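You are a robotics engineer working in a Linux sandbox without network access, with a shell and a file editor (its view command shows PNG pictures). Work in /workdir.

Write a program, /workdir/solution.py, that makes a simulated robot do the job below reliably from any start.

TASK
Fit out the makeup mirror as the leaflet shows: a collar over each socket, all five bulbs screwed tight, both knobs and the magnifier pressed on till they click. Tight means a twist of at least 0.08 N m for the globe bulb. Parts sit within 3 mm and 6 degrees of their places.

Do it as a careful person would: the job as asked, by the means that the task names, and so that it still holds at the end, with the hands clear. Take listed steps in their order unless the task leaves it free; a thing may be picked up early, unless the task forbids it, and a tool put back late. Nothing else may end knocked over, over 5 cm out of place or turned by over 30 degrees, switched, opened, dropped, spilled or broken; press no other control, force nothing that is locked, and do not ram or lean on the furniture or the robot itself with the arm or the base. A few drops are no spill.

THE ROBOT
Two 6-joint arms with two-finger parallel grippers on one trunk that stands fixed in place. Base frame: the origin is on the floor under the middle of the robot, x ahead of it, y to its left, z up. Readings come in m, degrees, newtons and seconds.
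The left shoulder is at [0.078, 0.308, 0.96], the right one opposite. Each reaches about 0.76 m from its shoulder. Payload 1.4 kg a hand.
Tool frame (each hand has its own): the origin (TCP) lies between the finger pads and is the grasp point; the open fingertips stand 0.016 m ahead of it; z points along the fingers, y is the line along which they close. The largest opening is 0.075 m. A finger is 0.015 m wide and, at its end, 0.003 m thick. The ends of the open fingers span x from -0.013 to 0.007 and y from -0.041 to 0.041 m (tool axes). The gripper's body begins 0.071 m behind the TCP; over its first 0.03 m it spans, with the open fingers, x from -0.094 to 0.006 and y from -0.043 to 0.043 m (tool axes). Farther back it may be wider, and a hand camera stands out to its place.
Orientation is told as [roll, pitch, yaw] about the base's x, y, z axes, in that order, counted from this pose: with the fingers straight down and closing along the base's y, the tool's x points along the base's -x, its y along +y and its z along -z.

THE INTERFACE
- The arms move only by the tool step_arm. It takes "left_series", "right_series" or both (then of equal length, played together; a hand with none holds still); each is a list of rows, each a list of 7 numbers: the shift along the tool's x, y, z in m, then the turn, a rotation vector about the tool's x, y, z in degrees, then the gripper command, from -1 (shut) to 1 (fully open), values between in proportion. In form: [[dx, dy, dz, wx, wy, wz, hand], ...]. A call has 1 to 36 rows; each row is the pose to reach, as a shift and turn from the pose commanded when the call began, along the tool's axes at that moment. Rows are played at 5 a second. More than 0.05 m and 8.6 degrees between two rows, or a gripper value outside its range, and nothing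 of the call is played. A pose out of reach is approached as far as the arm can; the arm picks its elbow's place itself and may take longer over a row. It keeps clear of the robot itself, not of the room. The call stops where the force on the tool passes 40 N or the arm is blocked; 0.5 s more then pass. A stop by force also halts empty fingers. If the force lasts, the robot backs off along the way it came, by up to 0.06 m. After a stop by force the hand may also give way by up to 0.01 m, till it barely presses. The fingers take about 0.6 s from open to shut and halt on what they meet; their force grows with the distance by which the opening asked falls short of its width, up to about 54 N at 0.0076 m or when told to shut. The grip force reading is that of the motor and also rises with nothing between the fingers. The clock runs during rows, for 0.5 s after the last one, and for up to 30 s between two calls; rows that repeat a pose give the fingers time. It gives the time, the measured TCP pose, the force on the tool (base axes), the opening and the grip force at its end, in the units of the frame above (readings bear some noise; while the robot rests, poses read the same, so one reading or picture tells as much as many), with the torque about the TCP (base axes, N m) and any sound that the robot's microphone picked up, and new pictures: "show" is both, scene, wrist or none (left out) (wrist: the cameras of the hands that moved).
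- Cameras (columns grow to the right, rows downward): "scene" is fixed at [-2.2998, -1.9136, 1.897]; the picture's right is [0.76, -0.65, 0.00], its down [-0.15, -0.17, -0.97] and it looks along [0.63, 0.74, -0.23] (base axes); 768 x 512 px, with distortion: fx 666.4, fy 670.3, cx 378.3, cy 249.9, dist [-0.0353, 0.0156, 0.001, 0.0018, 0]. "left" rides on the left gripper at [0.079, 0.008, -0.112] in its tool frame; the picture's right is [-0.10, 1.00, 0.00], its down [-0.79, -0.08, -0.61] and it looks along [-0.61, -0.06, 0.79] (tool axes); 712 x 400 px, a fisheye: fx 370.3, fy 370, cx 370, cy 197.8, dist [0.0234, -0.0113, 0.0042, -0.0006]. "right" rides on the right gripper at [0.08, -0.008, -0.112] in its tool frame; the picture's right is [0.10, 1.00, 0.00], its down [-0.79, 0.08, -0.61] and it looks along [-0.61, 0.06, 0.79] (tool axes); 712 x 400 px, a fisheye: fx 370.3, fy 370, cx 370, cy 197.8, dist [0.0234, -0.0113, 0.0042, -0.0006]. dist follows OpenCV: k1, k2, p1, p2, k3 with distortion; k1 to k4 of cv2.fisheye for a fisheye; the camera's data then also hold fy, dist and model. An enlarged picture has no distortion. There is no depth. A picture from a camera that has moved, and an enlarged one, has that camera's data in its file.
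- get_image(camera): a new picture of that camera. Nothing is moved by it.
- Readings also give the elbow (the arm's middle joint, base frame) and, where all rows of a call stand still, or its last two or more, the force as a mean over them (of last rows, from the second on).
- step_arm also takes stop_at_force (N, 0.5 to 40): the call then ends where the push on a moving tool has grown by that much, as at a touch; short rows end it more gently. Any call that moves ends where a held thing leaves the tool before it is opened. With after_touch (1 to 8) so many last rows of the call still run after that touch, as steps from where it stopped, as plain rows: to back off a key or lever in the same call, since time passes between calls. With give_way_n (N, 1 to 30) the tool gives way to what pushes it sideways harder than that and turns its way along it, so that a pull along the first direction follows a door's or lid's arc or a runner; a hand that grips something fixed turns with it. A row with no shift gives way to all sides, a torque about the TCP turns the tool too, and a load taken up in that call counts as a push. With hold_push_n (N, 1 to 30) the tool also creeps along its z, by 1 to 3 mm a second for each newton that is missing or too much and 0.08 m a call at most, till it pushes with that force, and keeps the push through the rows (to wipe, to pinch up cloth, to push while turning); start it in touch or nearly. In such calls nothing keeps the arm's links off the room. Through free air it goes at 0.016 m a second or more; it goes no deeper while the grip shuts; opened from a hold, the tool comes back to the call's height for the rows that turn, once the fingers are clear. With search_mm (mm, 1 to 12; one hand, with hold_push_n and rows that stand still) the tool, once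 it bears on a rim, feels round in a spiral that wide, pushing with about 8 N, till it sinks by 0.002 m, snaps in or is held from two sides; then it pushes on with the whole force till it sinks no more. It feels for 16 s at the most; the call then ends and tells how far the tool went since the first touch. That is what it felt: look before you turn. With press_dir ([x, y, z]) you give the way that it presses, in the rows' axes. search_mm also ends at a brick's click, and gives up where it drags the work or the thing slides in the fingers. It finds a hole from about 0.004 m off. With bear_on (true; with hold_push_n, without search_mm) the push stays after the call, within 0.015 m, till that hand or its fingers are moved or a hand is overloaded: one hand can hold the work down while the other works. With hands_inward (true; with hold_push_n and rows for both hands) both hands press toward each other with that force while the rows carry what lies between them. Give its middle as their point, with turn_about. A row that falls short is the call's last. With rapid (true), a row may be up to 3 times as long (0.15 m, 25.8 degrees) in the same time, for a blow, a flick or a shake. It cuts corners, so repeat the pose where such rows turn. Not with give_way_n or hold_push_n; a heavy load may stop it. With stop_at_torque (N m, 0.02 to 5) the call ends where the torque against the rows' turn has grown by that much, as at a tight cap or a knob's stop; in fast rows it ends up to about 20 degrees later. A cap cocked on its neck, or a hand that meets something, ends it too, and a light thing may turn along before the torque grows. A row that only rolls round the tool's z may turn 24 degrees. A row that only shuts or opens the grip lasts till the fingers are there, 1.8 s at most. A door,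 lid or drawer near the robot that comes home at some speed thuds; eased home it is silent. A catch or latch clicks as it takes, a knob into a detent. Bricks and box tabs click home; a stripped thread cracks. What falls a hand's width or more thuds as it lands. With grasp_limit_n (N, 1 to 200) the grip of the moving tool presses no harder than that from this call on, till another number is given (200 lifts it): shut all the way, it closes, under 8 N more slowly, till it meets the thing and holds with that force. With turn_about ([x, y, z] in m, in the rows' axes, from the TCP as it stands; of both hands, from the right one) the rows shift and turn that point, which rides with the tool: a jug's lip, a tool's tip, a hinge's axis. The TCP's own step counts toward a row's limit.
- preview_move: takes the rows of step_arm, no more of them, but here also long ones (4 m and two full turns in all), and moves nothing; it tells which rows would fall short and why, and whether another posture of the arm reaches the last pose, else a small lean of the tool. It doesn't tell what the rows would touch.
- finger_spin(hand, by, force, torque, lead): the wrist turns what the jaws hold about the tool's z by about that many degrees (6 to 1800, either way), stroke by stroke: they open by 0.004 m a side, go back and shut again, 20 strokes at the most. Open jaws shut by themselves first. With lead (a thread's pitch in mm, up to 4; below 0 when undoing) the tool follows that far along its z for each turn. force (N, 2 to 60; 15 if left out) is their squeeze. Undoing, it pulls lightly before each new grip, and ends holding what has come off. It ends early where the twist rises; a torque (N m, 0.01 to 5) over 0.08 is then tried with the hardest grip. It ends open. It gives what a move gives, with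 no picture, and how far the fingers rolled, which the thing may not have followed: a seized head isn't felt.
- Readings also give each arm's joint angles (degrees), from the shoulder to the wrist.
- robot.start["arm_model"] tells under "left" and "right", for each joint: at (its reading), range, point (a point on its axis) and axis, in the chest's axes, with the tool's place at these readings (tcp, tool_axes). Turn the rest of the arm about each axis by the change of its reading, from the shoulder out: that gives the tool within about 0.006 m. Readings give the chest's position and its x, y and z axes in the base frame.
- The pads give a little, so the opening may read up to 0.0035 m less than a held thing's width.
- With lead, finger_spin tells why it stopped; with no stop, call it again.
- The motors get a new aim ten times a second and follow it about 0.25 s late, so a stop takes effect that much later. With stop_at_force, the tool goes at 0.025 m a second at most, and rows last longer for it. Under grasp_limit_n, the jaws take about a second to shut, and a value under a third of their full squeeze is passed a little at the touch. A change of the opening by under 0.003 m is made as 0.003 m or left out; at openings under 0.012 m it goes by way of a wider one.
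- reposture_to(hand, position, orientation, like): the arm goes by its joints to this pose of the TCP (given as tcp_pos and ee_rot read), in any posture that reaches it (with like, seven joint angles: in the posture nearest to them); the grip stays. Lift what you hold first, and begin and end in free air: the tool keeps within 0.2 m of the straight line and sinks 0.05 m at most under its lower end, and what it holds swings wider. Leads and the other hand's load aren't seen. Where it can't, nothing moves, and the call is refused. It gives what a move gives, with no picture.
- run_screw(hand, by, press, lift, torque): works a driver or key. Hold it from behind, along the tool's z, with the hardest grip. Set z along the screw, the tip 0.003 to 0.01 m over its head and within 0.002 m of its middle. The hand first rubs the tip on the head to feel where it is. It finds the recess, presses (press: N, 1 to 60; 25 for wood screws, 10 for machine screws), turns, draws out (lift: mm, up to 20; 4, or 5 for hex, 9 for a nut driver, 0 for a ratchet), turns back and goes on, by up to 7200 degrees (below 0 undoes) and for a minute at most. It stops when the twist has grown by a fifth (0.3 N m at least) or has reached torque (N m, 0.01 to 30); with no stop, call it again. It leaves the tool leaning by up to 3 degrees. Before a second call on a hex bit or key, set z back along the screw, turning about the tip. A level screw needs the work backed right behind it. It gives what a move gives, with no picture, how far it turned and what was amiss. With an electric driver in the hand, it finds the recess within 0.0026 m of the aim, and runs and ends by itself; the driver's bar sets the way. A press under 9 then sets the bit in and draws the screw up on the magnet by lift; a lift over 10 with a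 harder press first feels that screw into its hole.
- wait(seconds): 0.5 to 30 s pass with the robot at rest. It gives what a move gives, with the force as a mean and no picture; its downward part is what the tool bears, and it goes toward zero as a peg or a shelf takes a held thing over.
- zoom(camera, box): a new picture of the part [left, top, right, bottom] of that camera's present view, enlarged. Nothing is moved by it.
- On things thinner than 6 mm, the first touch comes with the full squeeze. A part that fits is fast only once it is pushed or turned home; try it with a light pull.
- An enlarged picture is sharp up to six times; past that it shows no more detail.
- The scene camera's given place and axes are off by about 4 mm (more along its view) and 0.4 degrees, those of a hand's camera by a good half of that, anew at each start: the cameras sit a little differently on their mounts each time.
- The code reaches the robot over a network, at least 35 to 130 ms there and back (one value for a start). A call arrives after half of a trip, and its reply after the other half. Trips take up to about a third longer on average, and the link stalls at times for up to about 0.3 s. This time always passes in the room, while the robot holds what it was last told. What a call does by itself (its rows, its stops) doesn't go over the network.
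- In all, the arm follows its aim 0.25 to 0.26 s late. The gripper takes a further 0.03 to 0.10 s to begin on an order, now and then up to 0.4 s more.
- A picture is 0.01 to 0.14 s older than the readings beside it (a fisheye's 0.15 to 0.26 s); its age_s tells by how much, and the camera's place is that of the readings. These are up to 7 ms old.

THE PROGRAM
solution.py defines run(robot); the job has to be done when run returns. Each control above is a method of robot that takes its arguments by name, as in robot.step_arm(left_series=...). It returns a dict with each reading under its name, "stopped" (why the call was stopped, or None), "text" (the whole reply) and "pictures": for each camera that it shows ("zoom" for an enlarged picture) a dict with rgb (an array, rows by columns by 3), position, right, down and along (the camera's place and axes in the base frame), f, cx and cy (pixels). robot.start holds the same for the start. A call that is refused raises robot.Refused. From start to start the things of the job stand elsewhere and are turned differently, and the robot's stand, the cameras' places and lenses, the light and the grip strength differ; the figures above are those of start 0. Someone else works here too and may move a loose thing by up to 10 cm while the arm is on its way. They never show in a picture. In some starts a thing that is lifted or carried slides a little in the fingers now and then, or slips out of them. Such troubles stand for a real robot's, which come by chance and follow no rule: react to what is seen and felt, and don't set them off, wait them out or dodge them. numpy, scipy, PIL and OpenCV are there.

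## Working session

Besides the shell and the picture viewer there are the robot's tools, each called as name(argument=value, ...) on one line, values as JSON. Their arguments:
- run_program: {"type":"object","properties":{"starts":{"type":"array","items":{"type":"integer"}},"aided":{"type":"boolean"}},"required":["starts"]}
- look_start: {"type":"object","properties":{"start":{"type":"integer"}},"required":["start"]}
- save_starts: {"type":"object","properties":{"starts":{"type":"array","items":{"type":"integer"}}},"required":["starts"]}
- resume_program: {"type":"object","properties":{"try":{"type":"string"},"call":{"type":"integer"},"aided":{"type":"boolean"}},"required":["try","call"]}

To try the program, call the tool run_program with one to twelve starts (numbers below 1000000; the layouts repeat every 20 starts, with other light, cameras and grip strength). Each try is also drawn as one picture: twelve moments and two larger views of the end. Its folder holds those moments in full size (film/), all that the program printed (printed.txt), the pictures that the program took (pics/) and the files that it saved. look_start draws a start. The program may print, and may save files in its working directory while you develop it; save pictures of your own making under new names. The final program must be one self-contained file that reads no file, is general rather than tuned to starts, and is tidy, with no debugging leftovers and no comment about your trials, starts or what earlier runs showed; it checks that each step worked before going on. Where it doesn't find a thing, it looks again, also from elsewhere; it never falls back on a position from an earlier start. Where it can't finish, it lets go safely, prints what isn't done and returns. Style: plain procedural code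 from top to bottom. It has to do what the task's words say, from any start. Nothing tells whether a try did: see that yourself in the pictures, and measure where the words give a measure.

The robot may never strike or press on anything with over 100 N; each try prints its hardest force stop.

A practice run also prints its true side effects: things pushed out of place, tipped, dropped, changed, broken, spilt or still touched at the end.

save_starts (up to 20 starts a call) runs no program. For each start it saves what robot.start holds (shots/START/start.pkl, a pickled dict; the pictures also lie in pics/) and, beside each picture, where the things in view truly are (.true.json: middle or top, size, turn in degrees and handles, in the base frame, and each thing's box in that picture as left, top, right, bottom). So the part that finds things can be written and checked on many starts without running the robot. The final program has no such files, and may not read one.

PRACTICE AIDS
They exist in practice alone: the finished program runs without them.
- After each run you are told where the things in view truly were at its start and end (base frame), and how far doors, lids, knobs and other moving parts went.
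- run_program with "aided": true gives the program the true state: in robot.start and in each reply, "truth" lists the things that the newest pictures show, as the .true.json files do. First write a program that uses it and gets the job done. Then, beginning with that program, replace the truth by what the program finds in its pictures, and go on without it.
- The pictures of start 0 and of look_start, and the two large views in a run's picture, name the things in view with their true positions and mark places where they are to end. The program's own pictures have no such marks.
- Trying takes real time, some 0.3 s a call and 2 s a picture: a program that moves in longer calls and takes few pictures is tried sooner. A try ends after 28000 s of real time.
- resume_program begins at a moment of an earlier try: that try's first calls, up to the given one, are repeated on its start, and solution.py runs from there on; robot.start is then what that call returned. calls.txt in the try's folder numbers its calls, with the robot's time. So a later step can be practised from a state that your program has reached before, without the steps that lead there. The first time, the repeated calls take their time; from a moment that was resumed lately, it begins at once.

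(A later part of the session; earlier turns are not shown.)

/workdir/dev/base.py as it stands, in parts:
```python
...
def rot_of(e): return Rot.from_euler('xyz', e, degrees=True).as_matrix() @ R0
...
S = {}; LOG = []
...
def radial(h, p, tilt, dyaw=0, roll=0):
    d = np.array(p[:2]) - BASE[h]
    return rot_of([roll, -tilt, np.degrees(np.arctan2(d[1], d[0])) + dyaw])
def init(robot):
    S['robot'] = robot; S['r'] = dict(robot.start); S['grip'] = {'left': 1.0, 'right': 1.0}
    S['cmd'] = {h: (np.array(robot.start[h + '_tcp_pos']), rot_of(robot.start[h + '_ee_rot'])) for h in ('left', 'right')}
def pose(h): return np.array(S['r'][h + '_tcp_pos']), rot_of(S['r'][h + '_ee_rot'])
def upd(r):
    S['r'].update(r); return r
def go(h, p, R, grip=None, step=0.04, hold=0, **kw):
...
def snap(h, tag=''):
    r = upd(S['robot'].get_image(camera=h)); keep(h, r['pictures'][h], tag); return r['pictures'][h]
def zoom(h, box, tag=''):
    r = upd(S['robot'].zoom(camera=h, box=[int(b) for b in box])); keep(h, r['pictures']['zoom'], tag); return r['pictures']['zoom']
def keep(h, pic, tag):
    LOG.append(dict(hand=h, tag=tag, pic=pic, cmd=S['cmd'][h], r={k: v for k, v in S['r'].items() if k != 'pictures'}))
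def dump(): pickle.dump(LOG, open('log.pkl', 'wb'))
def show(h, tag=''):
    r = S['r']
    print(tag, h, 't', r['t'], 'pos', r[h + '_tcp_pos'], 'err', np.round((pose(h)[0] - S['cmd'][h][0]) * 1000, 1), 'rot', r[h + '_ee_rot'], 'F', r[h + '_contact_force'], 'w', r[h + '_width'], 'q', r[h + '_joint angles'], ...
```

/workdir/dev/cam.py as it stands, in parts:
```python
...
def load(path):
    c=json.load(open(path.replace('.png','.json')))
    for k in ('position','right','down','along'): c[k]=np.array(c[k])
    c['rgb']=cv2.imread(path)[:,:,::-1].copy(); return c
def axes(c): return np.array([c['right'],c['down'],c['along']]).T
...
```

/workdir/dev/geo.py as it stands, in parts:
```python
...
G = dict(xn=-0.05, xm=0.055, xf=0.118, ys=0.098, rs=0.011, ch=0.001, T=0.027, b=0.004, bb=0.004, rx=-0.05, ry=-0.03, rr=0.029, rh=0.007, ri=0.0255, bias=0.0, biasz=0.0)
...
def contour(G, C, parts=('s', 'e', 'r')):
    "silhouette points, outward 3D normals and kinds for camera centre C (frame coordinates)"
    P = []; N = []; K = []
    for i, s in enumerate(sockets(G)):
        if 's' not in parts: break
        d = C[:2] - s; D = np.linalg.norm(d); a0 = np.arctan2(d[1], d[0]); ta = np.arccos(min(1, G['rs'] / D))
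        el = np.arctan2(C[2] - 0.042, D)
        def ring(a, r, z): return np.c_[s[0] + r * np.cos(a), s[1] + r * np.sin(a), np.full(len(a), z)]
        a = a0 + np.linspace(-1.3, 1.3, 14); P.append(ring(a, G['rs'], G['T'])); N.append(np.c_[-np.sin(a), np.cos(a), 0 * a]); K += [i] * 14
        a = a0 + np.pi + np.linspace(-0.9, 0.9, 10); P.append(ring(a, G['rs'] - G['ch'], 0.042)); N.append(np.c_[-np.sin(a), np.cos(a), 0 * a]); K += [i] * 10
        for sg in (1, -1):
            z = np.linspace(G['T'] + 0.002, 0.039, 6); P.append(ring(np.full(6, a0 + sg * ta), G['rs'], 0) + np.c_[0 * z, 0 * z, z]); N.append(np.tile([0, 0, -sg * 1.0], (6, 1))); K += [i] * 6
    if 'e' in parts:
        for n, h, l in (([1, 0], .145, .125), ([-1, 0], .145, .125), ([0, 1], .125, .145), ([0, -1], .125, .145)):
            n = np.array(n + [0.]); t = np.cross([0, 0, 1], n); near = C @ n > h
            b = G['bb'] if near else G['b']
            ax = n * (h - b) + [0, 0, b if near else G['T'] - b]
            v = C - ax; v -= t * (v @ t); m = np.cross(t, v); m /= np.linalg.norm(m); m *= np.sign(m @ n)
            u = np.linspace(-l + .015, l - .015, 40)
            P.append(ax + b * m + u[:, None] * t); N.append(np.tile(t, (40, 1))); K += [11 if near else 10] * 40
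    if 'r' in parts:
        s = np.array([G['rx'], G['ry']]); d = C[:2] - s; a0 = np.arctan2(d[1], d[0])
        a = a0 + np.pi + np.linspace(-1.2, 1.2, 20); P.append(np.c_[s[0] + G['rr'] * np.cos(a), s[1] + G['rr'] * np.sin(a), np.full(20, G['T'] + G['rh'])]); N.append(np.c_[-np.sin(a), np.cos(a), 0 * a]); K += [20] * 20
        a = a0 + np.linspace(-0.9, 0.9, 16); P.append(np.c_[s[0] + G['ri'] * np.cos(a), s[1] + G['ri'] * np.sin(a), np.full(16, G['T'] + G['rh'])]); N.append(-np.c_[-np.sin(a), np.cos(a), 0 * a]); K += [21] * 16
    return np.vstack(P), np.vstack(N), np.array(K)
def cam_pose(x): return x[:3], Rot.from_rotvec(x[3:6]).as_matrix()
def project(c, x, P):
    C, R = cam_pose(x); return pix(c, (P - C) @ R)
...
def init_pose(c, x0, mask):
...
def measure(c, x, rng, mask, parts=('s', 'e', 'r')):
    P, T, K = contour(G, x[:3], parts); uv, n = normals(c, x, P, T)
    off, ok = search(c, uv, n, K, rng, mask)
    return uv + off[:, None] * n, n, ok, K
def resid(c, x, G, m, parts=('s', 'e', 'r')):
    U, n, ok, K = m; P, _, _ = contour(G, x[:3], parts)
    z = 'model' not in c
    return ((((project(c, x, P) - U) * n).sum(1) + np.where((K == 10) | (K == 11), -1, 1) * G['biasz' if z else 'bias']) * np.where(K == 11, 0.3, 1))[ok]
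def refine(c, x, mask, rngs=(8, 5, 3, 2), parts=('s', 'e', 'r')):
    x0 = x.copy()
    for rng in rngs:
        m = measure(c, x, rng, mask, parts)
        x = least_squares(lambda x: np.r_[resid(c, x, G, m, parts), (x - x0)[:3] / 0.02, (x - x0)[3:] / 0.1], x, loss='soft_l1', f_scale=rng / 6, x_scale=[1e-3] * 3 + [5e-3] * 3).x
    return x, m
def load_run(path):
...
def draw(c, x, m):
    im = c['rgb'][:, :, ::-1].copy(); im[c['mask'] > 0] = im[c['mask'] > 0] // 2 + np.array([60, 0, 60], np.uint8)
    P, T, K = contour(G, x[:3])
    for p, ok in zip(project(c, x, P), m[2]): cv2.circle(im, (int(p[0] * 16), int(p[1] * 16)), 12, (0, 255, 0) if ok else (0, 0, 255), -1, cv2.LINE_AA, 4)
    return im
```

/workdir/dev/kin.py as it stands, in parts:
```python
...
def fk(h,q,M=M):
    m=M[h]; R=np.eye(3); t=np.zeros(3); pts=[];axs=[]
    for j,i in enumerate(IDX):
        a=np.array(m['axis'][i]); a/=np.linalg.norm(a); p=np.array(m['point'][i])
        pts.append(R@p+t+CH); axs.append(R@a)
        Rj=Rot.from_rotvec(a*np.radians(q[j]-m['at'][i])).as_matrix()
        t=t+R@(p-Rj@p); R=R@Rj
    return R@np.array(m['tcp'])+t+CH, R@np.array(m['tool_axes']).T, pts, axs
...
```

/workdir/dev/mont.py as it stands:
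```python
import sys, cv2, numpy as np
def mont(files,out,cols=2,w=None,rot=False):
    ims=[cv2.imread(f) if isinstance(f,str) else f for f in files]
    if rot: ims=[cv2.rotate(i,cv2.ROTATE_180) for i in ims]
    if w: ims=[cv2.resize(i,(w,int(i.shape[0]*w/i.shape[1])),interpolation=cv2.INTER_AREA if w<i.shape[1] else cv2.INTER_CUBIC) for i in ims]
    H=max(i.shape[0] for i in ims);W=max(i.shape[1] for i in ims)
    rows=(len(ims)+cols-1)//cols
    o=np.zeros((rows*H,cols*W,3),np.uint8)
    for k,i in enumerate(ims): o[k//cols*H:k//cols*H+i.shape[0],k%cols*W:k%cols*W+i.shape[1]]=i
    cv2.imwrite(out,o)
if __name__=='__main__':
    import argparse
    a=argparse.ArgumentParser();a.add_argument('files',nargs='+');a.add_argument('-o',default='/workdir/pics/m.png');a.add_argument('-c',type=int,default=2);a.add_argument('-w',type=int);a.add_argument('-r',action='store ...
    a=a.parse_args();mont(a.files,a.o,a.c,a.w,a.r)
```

View /workdir/pics/m1.png

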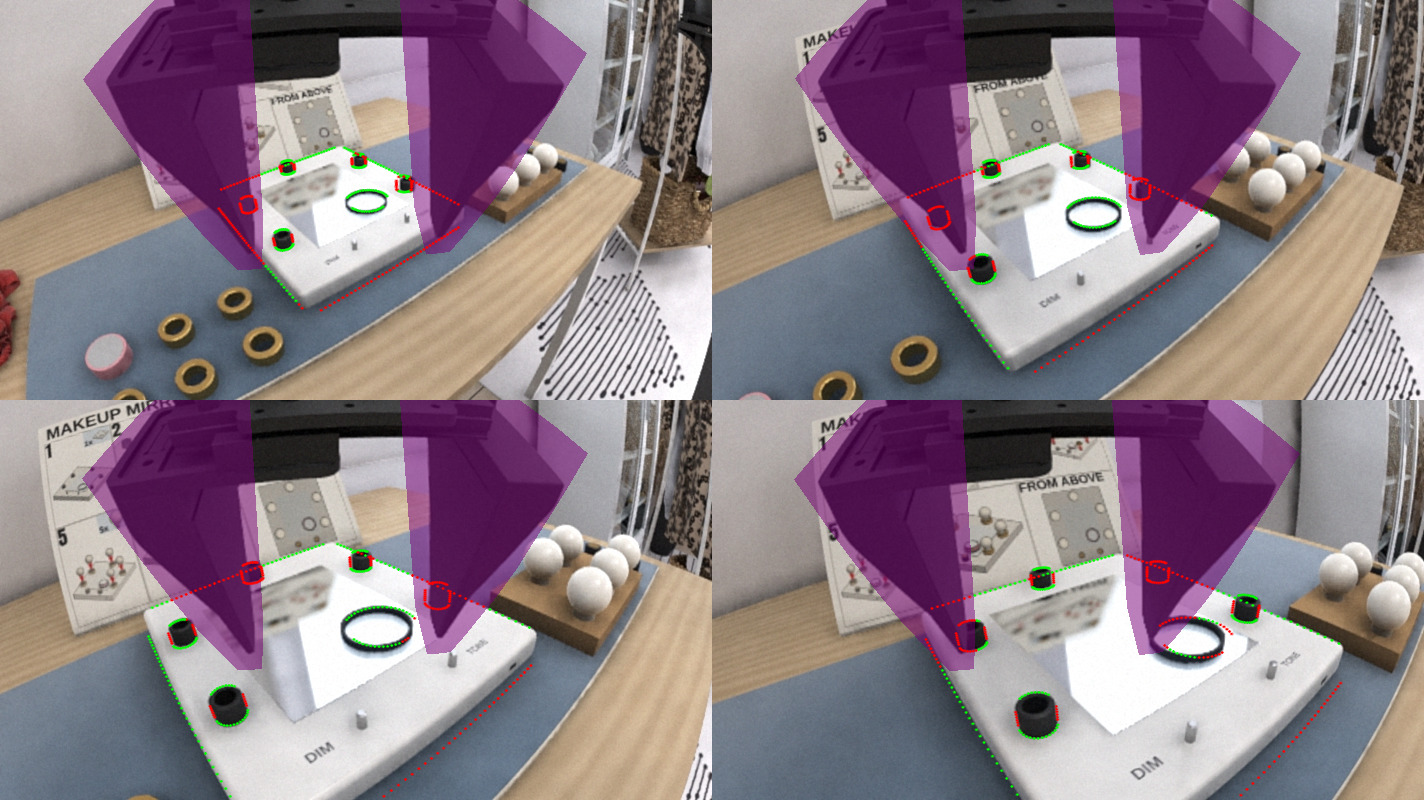

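```bash
cd /workdir/dev; sed -i 's/np.tile(\[0, 0, -sg \* 1.0\]/np.tile([0, 0, sg * 1.0]/' geo.py
cat > t4.py <<'EOF'
from geo import *
from mont import mont
import scipy.sparse as sp
cs=[]
G.update(T=0.026,xn=-0.056,xm=0.05,xf=0.112,rx=-0.056)
for run in ('008_start3','008_start0','008_start4'):
    prev=None
    for c in load_run('/workdir/runs/'+run):
        if 'model' in c:
            x=init_pose(c,c['x0'],c['mask']); prev=None
            if x is None: continue
            x,m=refine(c,x,c['mask'],parts=('s','r'))
            if len(set(m[3][m[2]]))<4: continue
            c['x']=x; prev=c; cs.append(c)
        elif prev is not None:
            c['x']=np.r_[prev['x'][:3],Rot.from_matrix(cam_pose(prev['x'])[1]@axes(prev).T@axes(c)).as_rotvec()]
            c['x'],m=refine(c,c['x'],c['mask'],(12,8,5,3),parts=('s','r')); cs.append(c)
print(len(cs))
names=list(G)
for rng in (12,8,5,3,2):
    ms=[measure(c,c['x'],rng*(1 if 'model' in c else 2),c['mask']) for c in cs]
    for it in range(3):
        n=len(names); H=np.zeros((n,n)); g=np.zeros(n); keep=[]; allr=[]
        for c,m in zip(cs,ms):
            r=resid(c,c['x'],G,m); w=1/np.sqrt(1+(r/(rng/6))**2); allr.append(r)
            Jx=np.array([(resid(c,c['x']+1e-6*e,G,m)-r)/1e-6 for e in np.eye(6)]).T*w[:,None]
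            Jg=np.array([(resid(c,c['x'],{**G,k:G[k]+1e-6},m)-r)/1e-6 for k in names]).T*w[:,None]
            A=np.linalg.inv(Jx.T@Jx+np.diag([1e4]*3+[1e2]*3)); B=Jx.T@Jg; e=Jx.T@(r*w)
            H+=Jg.T@Jg-B.T@A@B; g+=Jg.T@(r*w)-B.T@A@e; keep.append((A,B,e))
        d=-np.linalg.solve(H+1e-3*np.eye(n),g)
        for k,v in zip(names,d): G[k]+=v
        for c,(A,B,e) in zip(cs,keep): c['x']=c['x']-A@(e+B@d)
    print(rng,np.median(abs(np.concatenate(allr))),{k:round(float(v*(1 if 'bias' in k else 1000)),2) for k,v in G.items()})
mont([draw(c,c['x'],m) for c,m in zip(cs,ms) if 'model' not in c][:2],'/workdir/pics/m1.png',2,rot=True)
pickle.dump((G,[{k:v for k,v in c.items() if k not in ('rgb','g','red','mask')} for c in cs]),open('ba.pkl','wb'))
EOF
time python3 t4.py
```

```text
98
12 0.1678481213092094 {'xn': -60.35, 'xm': 49.64, 'xf': 116.67, 'ys': 98.09, 'rs': 10.98, 'ch': 0.8, 'T': 26.39, 'b': 6.54, 'bb': 7.29, 'rx': -52.22, 'ry': -30.02, 'rr': 28.54, 'rh': 6.62, 'ri': 25.74, 'bias': -0.39, 'biasz': -0.15}
8 0.13773921105304296 {'xn': -60.26, 'xm': 49.77, 'xf': 116.86, 'ys': 98.07, 'rs': 10.98, 'ch': 0.78, 'T': 26.36, 'b': 6.48, 'bb': 7.34, 'rx': -52.19, 'ry': -29.94, 'rr': 28.87, 'rh': 6.57, 'ri': 25.99, 'bias': -0.38, 'biasz': -0.18}
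5 0.1350589301907276 {'xn': -60.23, 'xm': 49.81, 'xf': 116.94, 'ys': 98.08, 'rs': 10.99, 'ch': 0.84, 'T': 26.32, 'b': 6.43, 'bb': 7.26, 'rx': -52.13, 'ry': -29.94, 'rr': 28.8, 'rh': 6.62, 'ri': 26.07, 'bias': -0.39, 'biasz': -0.21}
3 0.12823547599273305 {'xn': -60.21, 'xm': 49.84, 'xf': 116.99, 'ys': 98.08, 'rs': 10.99, 'ch': 0.89, 'T': 26.28, 'b': 6.43, 'bb': 7.19, 'rx': -52.09, 'ry': -29.94, 'rr': 28.75, 'rh': 6.66, 'ri': 26.14, 'bias': -0.39, 'biasz': -0.23}
2 0.12477966996411805 {'xn': -60.21, 'xm': 49.84, 'xf': 117.0, 'ys': 98.08, 'rs': 10.99, 'ch': 0.94, 'T': 26.25, 'b': 6.42, 'bb': 7.12, 'rx': -52.09, 'ry': -29.94, 'rr': 28.71, 'rh': 6.68, 'ri': 26.19, 'bias': -0.39, 'biasz': -0.24}
real	0m59.526s
user	0m59.214s
sys	0m0.508s
```

View /workdir/pics/m1.png

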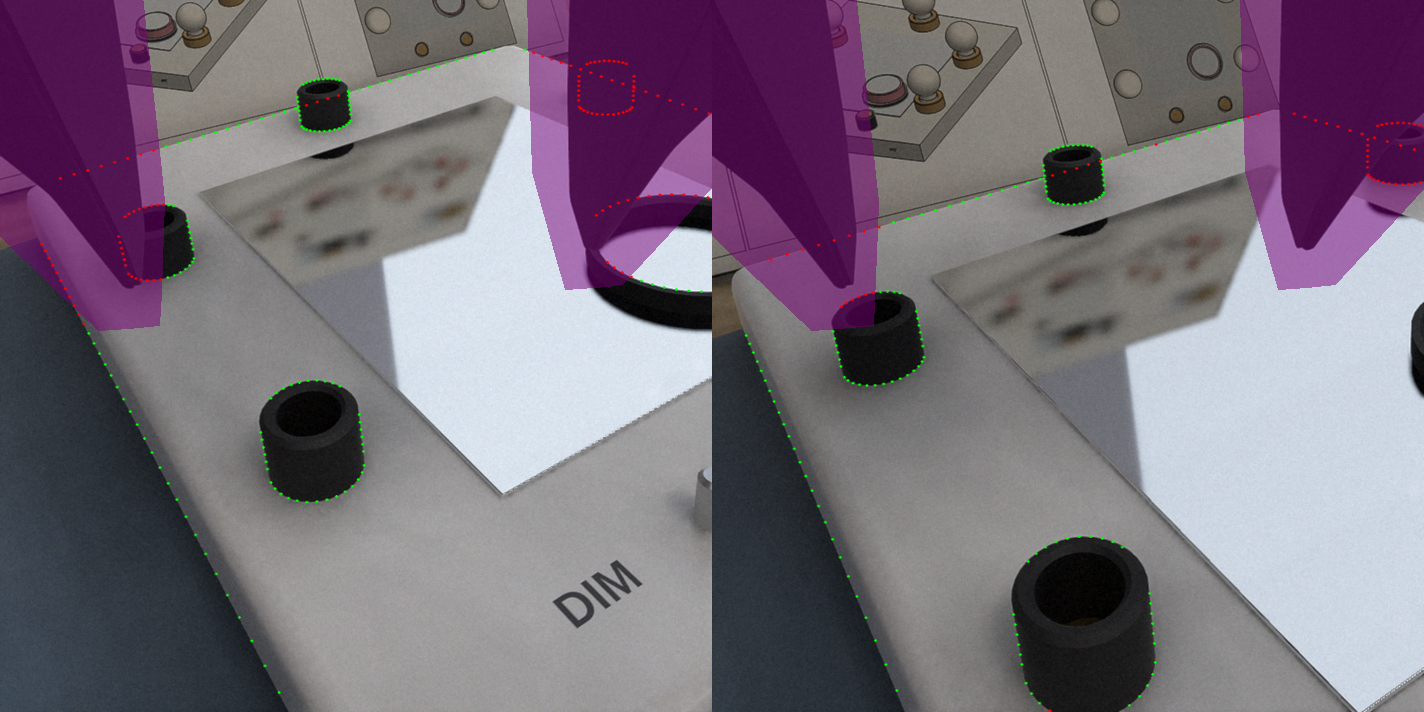

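```bash
cd /workdir/dev; cat > t5.py <<'EOF'
from geo import *
from kin import fk, CH
from mont import mont
G2,cs=pickle.load(open('ba.pkl','rb'))
cs=[c for c in cs if 'model' in c]
def true_cam(c):
    C,R=cam_pose(c['x']); return c['Rf']@C+c['pf'], c['Rf']@R
def jac(c):
    p,R,pts,axs=fk(c['hand'],c['q'])
    return np.array([np.r_[np.cross(a,c['position']-o),a] for o,a in zip(pts,axs)]).T,pts,axs
W=np.array([1000]*3+[180/np.pi*3]*3)
for run in sorted(set(c['run'] for c in cs)):
  for h in ('left','right'):
    A=[];b=[]
    for c in cs:
        if c['run']!=run or c['hand']!=h: continue
        C,R=true_cam(c); e=np.r_[C-c['position'],Rot.from_matrix(R@axes(c).T).as_rotvec()]
        J,pts,axs=jac(c); Rt=c['Rt']
        Mt=np.zeros((6,6)); Mt[:3,:3]=Rt; Mt[3:,3:]=Rt
        B=np.zeros((6,6)); B[:3,:3]=np.eye(3); B[3:,3:]=np.eye(3); B[:3,3:]=np.cross(np.eye(3),c['position']-[0.06,0.3 if h=='left' else -0.3,0.92]).T
        A.append(np.c_[J,Mt,B]*W[:,None]); b.append(e*W)
    n=len(A);A=np.vstack(A);b=np.concatenate(b)
    pr=np.r_[[np.radians(3)]*6,[0.002]*3,[np.radians(0.25)]*3,[0.002]*3,[np.radians(0.3)]*3]
    x=np.linalg.solve(A.T@A+np.diag(1/pr**2),A.T@b); r=(b-A@x).reshape(-1,6)/[1,1,1,3,3,3]
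    print(run[-10:],h,n,'dq',np.degrees(x[:6]).round(1),'mount',(x[6:9]*1000).round(1),np.degrees(x[9:12]).round(2),'base',(x[12:15]*1000).round(1),np.degrees(x[15:]).round(2),'rms',r.std(0).round(2))
    if 'start3' in run: print(r.round(1))
EOF
python3 t5.py
cat > t6.py <<'EOF'
from geo import *
from mont import mont
G2,cs=pickle.load(open('ba.pkl','rb'))
L={}
ims=[]
for c in cs:
    if 'model' in c: continue
    uv=project(c,c['x'],np.array([[-0.118,0.04,0.032],[-0.118,-0.04,0.032]]))
    for k,u in enumerate(uv):
        if (u>50).all() and (u<660).all() and len(ims)<8:
            if c['run'] not in L: L[c['run']]=pickle.load(open(c['run']+'/log.pkl','rb'))
            im=[l['pic']['rgb'] for l in L[c['run']] if 'model' not in l['pic'] and np.allclose(l['pic']['position'],c['position'])][0][:,:,::-1]
            x0,y0=(u-50).astype(int); im=cv2.resize(im[y0:y0+100,x0:x0+100],None,fx=4,fy=4,interpolation=cv2.INTER_CUBIC)
            a=np.linspace(0,2*np.pi,24)
            for r,z in ((0.003,0.026),(0.002,0.038)):
                for p in project(c,c['x'],np.c_[-0.118+r*np.cos(a),(0.04 if k==0 else -0.04)+r*np.sin(a),0*a+z]): cv2.circle(im,tuple(((p-[x0,y0]+0.5)*4-0.5).round().astype(int)),1,(0,0,255),-1)
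            ims.append(im)
mont(ims,'/workdir/pics/m1.png',4,rot=True,w=300)
EOF
python3 t6.py
```

```text
008_start0 left 13 dq [-0.2  0.1  1.  -2.1 -0.5  1.4] mount [ 0.  -1.3  0.3] [ 0.02 -0.21  0.03] base [-4.2  0.7  0.2] [ 0.11 -0.41  0.  ] rms [0.69 0.64 0.83 0.13 0.11 0.15]
008_start0 right 11 dq [ 0.2  0.2  0.7 -1.8  0.1  0.8] mount [-0.   2.5 -0.5] [-0.06 -0.08 -0.08] base [-5.1 -1.3  0. ] [-0.35 -0.3   0.  ] rms [0.78 0.68 0.67 0.09 0.11 0.11]
008_start3 left 12 dq [ 0.7  0.2  0.7 -2.9  2.  -2.4] mount [ 1.5  1.4 -4.2] [-0.09 -0.17 -0.02] base [-8.4 -2.8  1.9] [ 0.06 -0.16 -0.01] rms [0.81 0.72 0.95 0.11 0.11 0.15]
[[-1.1 -0.2  2.3 -0.1 -0.1  0.1]
 [-0.7 -0.7  1.1 -0.  -0.  -0.1]
 [ 1.   1.2 -0.  -0.  -0.   0.1]
 [-0.2  0.3 -0.5  0.1  0.  -0.1]
 [-1.  -0.3 -0.3  0.2  0.1 -0.2]
 [ 1.1 -0.1 -0.9 -0.1  0.   0. ]
 [ 0.4 -1.2 -0.5  0.1 -0.3 -0.2]
 [-0.1  0.4  0.2 -0.2  0.   0.1]
 [-0.  -1.1  0.2  0.2 -0.1  0.3]
 [ 0.7 -0.2  0.7 -0.  -0.1  0.1]
 [-0.8  1.2 -0.2 -0.1  0.  -0.1]
 [-1.3 -0.2 -1.6 -0.1 -0.3  0.2]]
008_start3 right 11 dq [ 0.4 -0.   1.  -2.9  0.6  2.4] mount [ 2.8 -1.5 -4.7] [-0.1  -0.23  0.06] base [-9.1 -2.5  1.1] [-0.18 -0.4   0.  ] rms [0.53 0.65 0.91 0.17 0.1  0.11]
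[[-0.9  0.2  1.3  0.2 -0.2 -0.1]
 [-0.2  0.3  0.2  0.1 -0.   0.2]
 [ 0.4 -1.3 -0.1  0.   0.  -0.2]
 [-0.  -0.9 -0.7  0.1  0.  -0.1]
 [-1.3  0.  -0.7  0.   0.1  0.1]
 [ 0.1 -0.2 -1.4 -0.  -0.1  0.1]
 [ 0.   0.7  0.2 -0.3 -0.2  0. ]
 [ 0.2 -0.8 -0.6  0.3 -0.1 -0.2]
 [ 0.5  1.  -0.4 -0.  -0.2  0. ]
 [-0.5  0.1  1.7 -0.2 -0.  -0.1]
 [-0.5  0.2  0.8  0.3 -0.1  0. ]]
008_start4 left 13 dq [-0.1 -0.1  0.7 -1.  -0.8 -0.4] mount [-0.2  2.1 -0.4] [-0.14 -0.11 -0.07] base [-1.2  3.1  0.4] [-0.07  0.02  0.  ] rms [0.95 0.89 0.81 0.07 0.16 0.17]
008_start4 right 11 dq [ 0.5  0.3  0.7 -3.5  1.4  0.3] mount [ 0.4 -0.6 -1.6] [ 0.22 -0.23  0.02] base [-9.7  1.2  0.3] [-0.08 -0.35  0.  ] rms [0.7  0.87 0.85 0.14 0.12 0.11]
```

View /workdir/pics/m1.png

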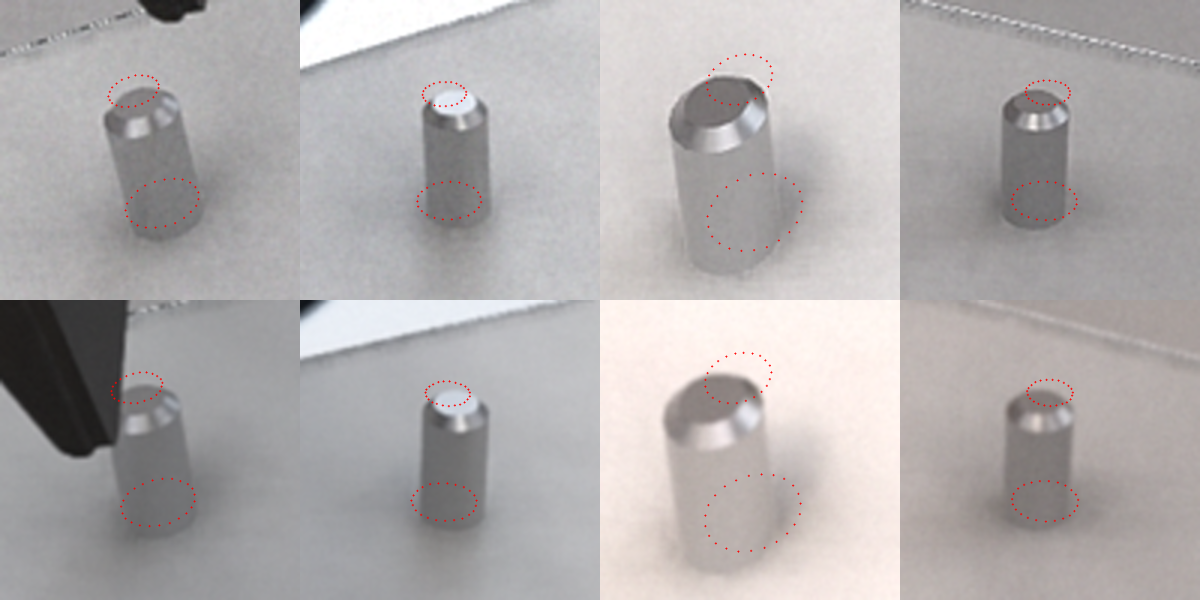

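```bash
cd /workdir
cat dev/base.py > solution.py; cat >> solution.py <<'EOF'
import sys
def run(robot):
    sys.stdout = open('dbg.txt', 'w')
    init(robot)
    h = 'left'
    p = np.array([0.52, 0.08, 0.85]); R = radial(h, p, 20)
    go(h, p, R); show(h)
    for i in range(3): upd(robot.wait(seconds=0.5)); show(h, 'wait')
    u = R @ [0, 1, 0]; v = np.cross(u, [0, 0, 1]); z = np.array([0, 0, 1.])
    def line(tag):
        P, Q = pose(h); e = (P - p) * 1000; c = (S['cmd'][h][0] - p) * 1000; r = S['r']
        print(tag, 'cmd %5.1f %5.1f %5.1f' % (c @ v, c @ u, c @ z), 'got %5.1f %5.1f %5.1f' % (e @ v, e @ u, e @ z), r[h + '_joint angles'], r[h + '_contact_force'], r['t'])
    for d in (v, u, z):
        for k in [1, 2, 3, 4, 5, 6, 5, 4, 3, 2, 1, 0, -1, -2, -3, 0]:
            go(h, p + d * k * 0.001, R, hold=1); line('step'); snap(h)
    go(h, [0.42, 0.12, 0.95], rot_of([0, -25, 0]))
    go('right', [0.42, -0.2, 0.95], rot_of([0, -25, 0]))
    go('right', [0.40, -0.1, 0.97], rot_of([0, -50, 80])); snap('right'); zoom('right', [230, 0, 510, 280])
    dump(); sys.stdout.flush()
EOF
```

```text
(no output)
```

run_program(starts=[0], aided=true)

```text
start 0: the program ran to its end; ended at 62 s after 105 calls; force stops 0; side effects: none; picture: runs/009_start0/film.png
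truly, at the start (base frame, m): makeup mirror frame middle [0.64, -0.01, 0.769], turned -90.0 degrees; bulb collar middle [0.475, 0.17, 0.755], turned -90.0 degrees; bulb collar middle [0.475, 0.24, 0.755], turned -90.0 degrees; bulb collar middle [0.545, 0.24, 0.755], turned -90.0 degrees; bulb collar middle [0.475, 0.31, 0.755], turned -90.0 degrees; bulb collar middle [0.545, 0.17, 0.755], turned -90.0 degrees; globe bulb middle [0.478, -0.196, 0.784], turned -90.0 degrees; globe bulb middle [0.478, -0.26, 0.784], turned -90.0 degrees; globe bulb middle [0.478, -0.324, 0.784], turned -90.0 degrees; globe bulb middle [0.542, -0.228, 0.784], turned -90.0 degrees; globe bulb middle [0.542, -0.292, 0.784], turned -90.0 degrees; dimmer knob middle [0.475, -0.395, 0.757], turned -90.0 degrees; dimmer knob middle [0.535, -0.395, 0.757], turned -90.0 degrees; round magnifier middle [0.55, 0.32, 0.757], turned -90.0 degrees; bulb holder middle [0.51, -0.26, 0.758], turned -90.0 degrees
truly, at the end (base frame, m): makeup mirror frame middle [0.64, -0.01, 0.769], turned -90.0 degrees; bulb collar middle [0.475, 0.17, 0.755], turned -90.0 degrees; bulb collar middle [0.475, 0.24, 0.755], turned -90.0 degrees; bulb collar middle [0.545, 0.24, 0.755], turned -90.0 degrees; bulb collar middle [0.475, 0.31, 0.755], turned -90.0 degrees; bulb collar middle [0.545, 0.17, 0.755], turned -90.0 degrees; globe bulb middle [0.478, -0.196, 0.784], turned -90.0 degrees; globe bulb middle [0.478, -0.26, 0.784], turned -90.0 degrees; globe bulb middle [0.478, -0.324, 0.784], turned -90.0 degrees; globe bulb middle [0.542, -0.228, 0.784], turned -90.0 degrees; globe bulb middle [0.542, -0.292, 0.784], turned -90.0 degrees; dimmer knob middle [0.475, -0.395, 0.757], turned -90.0 degrees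; dimmer knob middle [0.535, -0.395, 0.757], turned -90.0 degrees; round magnifier middle [0.55, 0.32, 0.757], turned -90.0 degrees; bulb holder middle [0.51, -0.26, 0.758], turned -90.0 degrees; blue felt board middle [0.615, -0.01, 0.744], turned -90.0 degrees
```

```bash
cd /workdir; cat runs/009*/dbg.txt | cut -c1-200; python3 dev/mont.py $(ls runs/009*/pics/*right.png | tail -1) runs/009*/pics/*zoom.png -r -o pics/m1.png
```

```text
 left t 3.0 pos [0.5171, 0.0822, 0.8541] err [-2.9  2.2  4.1] rot [-0.3, -20.1, -25.5] F [-0.9, 0.6, 0.7] w 0.075 q [25.3, 48.1, 0.0, 65.1, 46.7, 89.6, -0.2] stopped None
wait left t 4.0 pos [0.5173, 0.0821, 0.854] err [-2.7  2.1  4. ] rot [-0.3, -20.1, -25.5] F [-2.9, 1.8, 0.4] w 0.075 q [25.4, 48.1, 0.0, 65.1, 46.7, 89.6, -0.2] stopped None
wait left t 5.1 pos [0.5174, 0.0821, 0.854] err [-2.6  2.1  4. ] rot [-0.3, -20.1, -25.5] F [-2.0, 1.2, 0.7] w 0.075 q [25.4, 48.1, 0.0, 65.1, 46.7, 89.6, -0.2] stopped None
wait left t 6.2 pos [0.5174, 0.082, 0.854] err [-2.6  2.   4. ] rot [-0.3, -20.1, -25.5] F [-2.4, 1.9, 0.2] w 0.075 q [25.4, 48.1, 0.0, 65.1, 46.7, 89.6, -0.2] stopped None
step cmd   1.0   0.0   0.0 got  -1.2   0.7   4.6 [25.4, 48.4, 0.0, 64.6, 46.7, 89.6, -0.2] [-4.2, 2.3, -0.6] 7.1
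step cmd   2.0   0.0   0.0 got   1.6   0.6   4.1 [25.4, 48.9, 0.0, 63.8, 46.8, 89.6, -0.1] [1.2, -0.1, -0.2] 8.1
step cmd   3.0   0.0   0.0 got   2.4   0.7   4.5 [25.4, 49.1, 0.0, 63.3, 47.0, 89.6, -0.2] [-4.3, 1.7, -0.2] 9.2
step cmd   4.0   0.0   0.0 got   3.3   0.8   4.1 [25.4, 49.4, 0.0, 62.9, 47.1, 89.6, -0.2] [-4.2, 1.2, -0.4] 10.2
step cmd   5.0   0.0   0.0 got   4.3   0.6   4.0 [25.4, 49.7, 0.0, 62.4, 47.3, 89.6, -0.2] [-2.4, 1.4, 0.5] 11.2
step cmd   6.0   0.0   0.0 got   5.8   0.8   5.0 [25.4, 50.0, 0.0, 61.7, 47.7, 89.6, -0.2] [-3.5, 1.2, 0.4] 12.2
step cmd   5.0   0.0   0.0 got   5.8   0.7   4.9 [25.4, 49.9, 0.0, 61.7, 47.7, 89.6, -0.2] [-1.3, 1.2, -0.4] 13.3
step cmd   4.0   0.0   0.0 got   5.5   0.6   4.6 [25.4, 49.9, 0.0, 61.8, 47.6, 89.6, -0.2] [1.6, 0.8, -0.2] 14.3
step cmd   3.0   0.0   0.0 got   2.2   0.4   0.4 [25.4, 49.9, 0.0, 62.8, 47.3, 89.6, -0.2] [1.6, -1.0, 1.6] 15.4
step cmd   2.0   0.0   0.0 got   2.1   0.1   0.3 [25.4, 49.9, 0.0, 62.8, 47.3, 89.6, -0.2] [0.9, -0.1, 0.4] 16.4
step cmd   1.0   0.0   0.0 got   0.9   0.1  -2.2 [25.4, 49.8, 0.0, 63.4, 47.0, 89.6, -0.2] [2.3, -0.8, 0.1] 17.4
step cmd   0.0   0.0   0.0 got   0.4   0.3  -2.6 [25.4, 49.8, 0.0, 63.5, 47.0, 89.6, -0.2] [3.0, -0.8, 0.1] 18.5
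step cmd  -1.0  -0.0   0.0 got  -2.1   0.3  -5.7 [25.4, 49.7, 0.0, 64.3, 46.6, 89.6, -0.2] [3.9, -2.3, -0.1] 19.5
step cmd  -2.0  -0.0   0.0 got  -2.1   0.2  -5.7 [25.4, 49.7, 0.0, 64.3, 46.6, 89.6, -0.2] [3.9, -1.4, 0.6] 20.6
step cmd  -3.0  -0.0   0.0 got  -3.5   0.1  -5.5 [25.4, 49.4, 0.0, 64.8, 46.5, 89.6, -0.2] [4.3, -1.7, 0.0] 21.6
step cmd   0.0   0.0   0.0 got  -2.8   0.5  -4.7 [25.4, 49.5, 0.0, 64.5, 46.6, 89.6, -0.2] [-1.4, -0.2, 0.5] 22.6
step cmd   0.0   1.0   0.0 got  -2.7   0.6  -4.6 [25.4, 49.5, 0.0, 64.5, 46.6, 89.6, -0.2] [-0.8, 1.6, -1.5] 23.6
step cmd  -0.0   2.0   0.0 got  -2.8   1.1  -4.5 [25.4, 49.5, 0.0, 64.5, 46.6, 89.7, -0.2] [0.7, -0.6, -0.4] 24.7
step cmd   0.0   3.0   0.0 got  -2.7   1.6  -4.4 [25.3, 49.5, 0.0, 64.5, 46.6, 89.7, -0.2] [-0.5, 0.6, -0.9] 25.8
step cmd  -0.0   4.0   0.0 got  -2.6   2.4  -4.5 [25.2, 49.5, 0.0, 64.5, 46.6, 89.7, -0.2] [-1.2, 0.8, -0.5] 26.8
step cmd   0.0   5.0   0.0 got  -2.5   2.8  -4.1 [25.2, 49.5, 0.0, 64.4, 46.6, 89.7, -0.2] [-2.2, 0.7, -1.2] 27.8
step cmd  -0.0   6.0   0.0 got  -1.8   3.6  -3.3 [25.1, 49.5, 0.0, 64.3, 46.6, 89.7, -0.4] [0.7, -1.4, 0.3] 28.9
step cmd   0.0   5.0   0.0 got  -1.4   2.9  -3.3 [25.2, 49.5, 0.0, 64.2, 46.7, 89.7, -0.3] [-2.2, 0.7, -0.9] 29.9
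step cmd  -0.0   4.0   0.0 got  -1.3   2.4  -3.1 [25.2, 49.5, 0.0, 64.2, 46.7, 89.7, -0.3] [-2.7, 0.8, -0.5] 30.9
step cmd   0.0   3.0   0.0 got  -1.3   2.4  -3.1 [25.2, 49.5, 0.0, 64.1, 46.7, 89.7, -0.3] [-1.5, 1.0, -1.1] 31.9
step cmd  -0.0   2.0   0.0 got  -1.3   2.4  -3.0 [25.2, 49.5, 0.0, 64.1, 46.7, 89.7, -0.3] [-2.5, 0.7, 0.4] 33.0
step cmd   0.0   1.0   0.0 got  -1.3   1.3  -2.7 [25.3, 49.5, 0.0, 64.1, 46.7, 89.7, -0.3] [-2.4, 1.7, -0.6] 34.0
step cmd   0.0   0.0   0.0 got  -1.2   0.7  -2.7 [25.4, 49.5, 0.0, 64.1, 46.7, 89.7, -0.3] [-1.9, 1.7, -0.7] 35.0
step cmd  -0.0  -1.0   0.0 got  -1.2   0.6  -2.5 [25.4, 49.5, 0.0, 64.1, 46.7, 89.7, -0.2] [-1.4, 0.7, 0.0] 36.1
step cmd   0.0  -2.0   0.0 got  -1.2   0.3  -2.4 [25.5, 49.4, 0.0, 64.1, 46.7, 89.7, -0.2] [0.5, 0.5, 0.3] 37.1
step cmd  -0.0  -3.0   0.0 got  -1.0  -1.5  -2.5 [25.7, 49.5, 0.0, 64.1, 46.7, 89.8, 0.0] [-1.2, -0.2, -0.3] 38.1
step cmd   0.0   0.0   0.0 got  -1.0  -0.8  -2.5 [25.6, 49.5, 0.0, 64.1, 46.7, 89.8, -0.1] [-0.7, 0.5, -0.3] 39.1
step cmd   0.0   0.0   1.0 got  -1.0  -0.5  -2.4 [25.5, 49.4, 0.0, 64.1, 46.7, 89.8, -0.1] [1.0, -0.5, -0.2] 40.2
step cmd   0.0   0.0   2.0 got  -1.6  -0.2  -2.5 [25.5, 49.5, 0.0, 64.1, 46.9, 89.8, -0.1] [-1.4, 0.2, -0.6] 41.2
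step cmd   0.0   0.0   3.0 got  -1.7   0.3  -2.4 [25.5, 49.5, 0.0, 64.1, 46.9, 89.8, -0.1] [-0.8, 0.5, 0.4] 42.2
step cmd   0.0   0.0   4.0 got  -1.4  -0.6  -0.5 [25.5, 49.4, 0.0, 63.7, 47.2, 89.8, -0.1] [1.5, -1.2, -0.2] 43.3
step cmd   0.0   0.0   5.0 got  -1.4  -0.6  -0.6 [25.5, 49.4, 0.0, 63.7, 47.2, 89.8, -0.1] [-0.5, -0.5, -0.7] 44.3
step cmd   0.0   0.0   6.0 got  -0.9  -0.6   1.2 [25.6, 49.5, 0.0, 63.3, 47.6, 89.8, -0.1] [-1.7, 1.0, -1.5] 45.3
step cmd   0.0   0.0   5.0 got   0.1  -0.0   2.1 [25.5, 49.5, 0.0, 63.1, 47.7, 89.8, -0.1] [0.0, -0.6, -0.2] 46.4
step cmd   0.0   0.0   4.0 got  -0.0  -0.2   2.0 [25.5, 49.5, 0.0, 63.1, 47.7, 89.8, -0.1] [-0.1, 0.6, 0.5] 47.4
step cmd   0.0   0.0   3.0 got   0.1  -0.3   2.0 [25.5, 49.5, 0.0, 63.1, 47.7, 89.8, -0.1] [-0.1, 0.4, 0.4] 48.4
step cmd   0.0   0.0   2.0 got   0.3  -0.3   2.0 [25.5, 49.5, 0.0, 63.1, 47.7, 89.8, -0.1] [-0.8, -0.2, -0.2] 49.4
step cmd   0.0   0.0   1.0 got   0.3  -0.3   2.0 [25.5, 49.5, 0.0, 63.1, 47.7, 89.8, -0.1] [1.2, 0.2, -0.2] 50.5
step cmd   0.0   0.0   0.0 got   0.4  -0.4   2.0 [25.6, 49.5, 0.0, 63.1, 47.6, 89.8, -0.1] [0.3, 0.0, 0.1] 51.5
step cmd   0.0   0.0  -1.0 got   0.8  -0.1   1.6 [25.5, 49.5, 0.0, 63.2, 47.3, 89.8, -0.1] [2.5, -0.6, 0.7] 52.5
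step cmd   0.0   0.0  -2.0 got   1.7  -0.1   1.5 [25.5, 49.5, 0.0, 63.3, 47.1, 89.8, -0.1] [0.3, -0.5, 1.1] 53.5
step cmd   0.0   0.0  -3.0 got   1.7   0.2   0.8 [25.5, 49.5, 0.0, 63.4, 46.9, 89.8, -0.1] [1.6, -0.2, 0.2] 54.5
step cmd   0.0   0.0   0.0 got   1.7   0.1   0.9 [25.5, 49.5, 0.0, 63.4, 46.9, 89.8, -0.1] [0.6, -1.2, -0.7] 55.6
```

View /workdir/pics/m1.png

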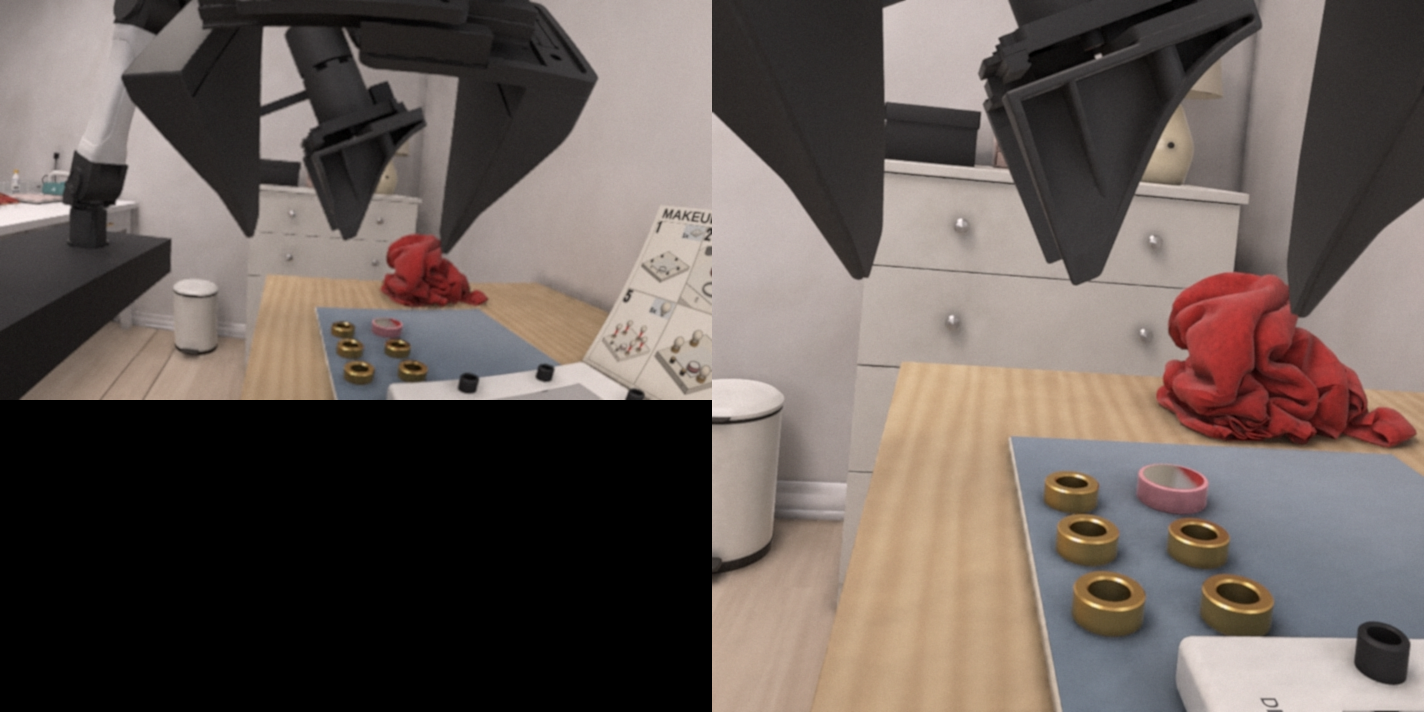

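```bash
cd /workdir/dev; sed -i "s/^G = dict(.*/G = dict(xn=-0.06, xm=0.05, xf=0.117, ys=0.098, rs=0.011, ch=0.001, T=0.026, b=0.0062, bb=0.007, rx=-0.052, ry=-0.03, rr=0.0287, rh=0.0068, ri=0.0262, bias=-0.39, biasz=-0.24)/" geo.py
cat > t7.py <<'EOF'
from geo import *
cs=[c for c in load_run('/workdir/runs/009_start0') if c['hand']=='left']
x=init_pose(cs[0],cs[0]['x0'],cs[0]['mask']); E=[]
for c in cs:
    x,m=refine(c,x,c['mask'],(10,5,3,2))
    C,R=cam_pose(x); C=c['Rf']@C+c['pf']; R=c['Rf']@R
    tcp=C+R@axes(c).T@(c['pt']-c['position'])
    u=c['Rt']@[0,1,0]; v=np.cross(u,[0,0,1]); B=np.array([v,u,[0,0,1]])
    E.append(np.r_[B@(c['cmd'][0]-cs[-1]['cmd'][0])*1000,B@(c['pt']-cs[-1]['cmd'][0])*1000,B@(tcp-c['pt'])*1000,B@np.degrees(Rot.from_matrix(R@axes(c).T).as_rotvec())])
E=np.array(E); print(E[:,6:].mean(0),E[:,6:].std(0)); E[:,6:]-=E[:,6:].mean(0)
np.set_printoptions(precision=2); print(E[:32:2])
EOF
python3 t7.py
```

```text
[ 0.4295 -2.7473 -1.7116 -0.7134 -1.4231  1.3123] [0.0969 0.7898 0.1799 0.0172 0.0456 0.0798]
[[ 1.    0.    0.   -1.24  0.71  4.6  -0.05  0.8   0.29  0.02 -0.05  0.11]
 [ 3.    0.    0.    2.43  0.7   4.5   0.06  0.7   0.17 -0.02 -0.08  0.1 ]
 [ 5.    0.    0.    4.35  0.62  4.   -0.15  0.53  0.28  0.01 -0.07  0.08]
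 [ 5.    0.01  0.    5.78  0.65  4.9   0.01  1.09  0.33 -0.01 -0.09  0.09]
 [ 3.    0.01  0.    2.15  0.37  0.4  -0.07  0.76  0.04  0.01 -0.04  0.08]
 [ 1.    0.    0.    0.85  0.09 -2.2   0.03  0.74 -0.17 -0.02  0.01  0.1 ]
 [-1.   -0.    0.   -2.05  0.37 -5.7   0.19  0.56 -0.12  0.01  0.09  0.07]
 [-3.   -0.01  0.   -3.49  0.12 -5.5   0.04  0.53 -0.18  0.01  0.09  0.08]
 [-0.    1.    0.   -2.72  0.6  -4.6  -0.17  0.4  -0.04  0.    0.04  0.05]
 [-0.    3.    0.   -2.66  1.63 -4.4  -0.04 -0.74 -0.    0.01  0.04 -0.04]
 [ 0.01  5.    0.   -2.45  2.83 -4.1   0.15 -1.79 -0.2  -0.01  0.04 -0.19]
 [-0.    5.    0.   -1.38  2.9  -3.3  -0.19 -1.2   0.05 -0.02  0.03 -0.15]
 [-0.01  3.    0.   -1.26  2.4  -3.1  -0.17 -0.71 -0.03 -0.02  0.02 -0.09]
 [-0.    1.    0.   -1.28  1.28 -2.7  -0.03  0.5   0.08  0.    0.02  0.02]
 [ 0.   -1.    0.   -1.2   0.65 -2.5  -0.12  0.89  0.04 -0.03  0.02  0.05]
 [ 0.01 -3.    0.   -0.96 -1.45 -2.5   0.16  0.88 -0.03 -0.01  0.01  0.07]]
```

```bash
cd /workdir
cat dev/base.py > solution.py; cat >> solution.py <<'EOF'
import sys
def run(robot):
    sys.stdout = open('dbg.txt', 'w')
    init(robot)
    h = 'left'; D = []
    def line(tag):
        P, Q = pose(h); e = (P - p) * 1000; c = (S['cmd'][h][0] - p) * 1000; r = S['r']
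        print(tag, 'cmd %5.1f %5.1f' % (c[0], c[2]), 'got %5.1f %5.1f %5.1f' % tuple(e), r[h + '_ee_rot'][1], r[h + '_joint angles'][1:5], r[h + '_contact_force'], r[h + '_wrist_torque'], r['t'], r['stopped'])
        D.append((S['cmd'][h], dict(r, pictures=None)))
    for tilt in (10, 28):
        p = np.array([0.55, 0.385, 0.764]); R = radial(h, p, tilt)
        go(h, p + [0, 0, 0.12], R, grip=-1); go(h, p + [0, 0, 0.02], R)
        for k in [10, 0, -5, -10, -15, -20, -25, -30, -35, -40, -40, -40, -30, -20, -10, 0, 10]:
            r = go(h, p + [0, 0, k / 1000], R, step=0.005, hold=2); line('down')
            if r['stopped']: break
        go(h, p + [0, 0, 0.05], R)
    R = radial(h, p, 15); go(h, p + [0, 0, 0.01], R)
    for f in (5, 15, 25):
        r = upd(robot.step_arm(left_series=[[0, 0, 0, 0, 0, 0, -1]] * 20, hold_push_n=f, press_dir=list(R.T @ [0, 0, -1]))); line('hold'); print([(k, v) for k, v in r.items() if not k.startswith(('left_', 'right_', 'chest', 'text', 'truth', 'pictures'))])
    go(h, p + [0, 0, 0.06], R, hold=2); line('up')
    r = go(h, p + [0, 0, -0.03], R, step=0.005, stop_at_force=5); line('touch'); print([(k, v) for k, v in r.items() if not k.startswith(('left_', 'right_', 'chest', 'text', 'truth', 'pictures'))])
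    pickle.dump(D, open('d.pkl', 'wb')); sys.stdout.flush()
EOF
```

```text
(no output)
```

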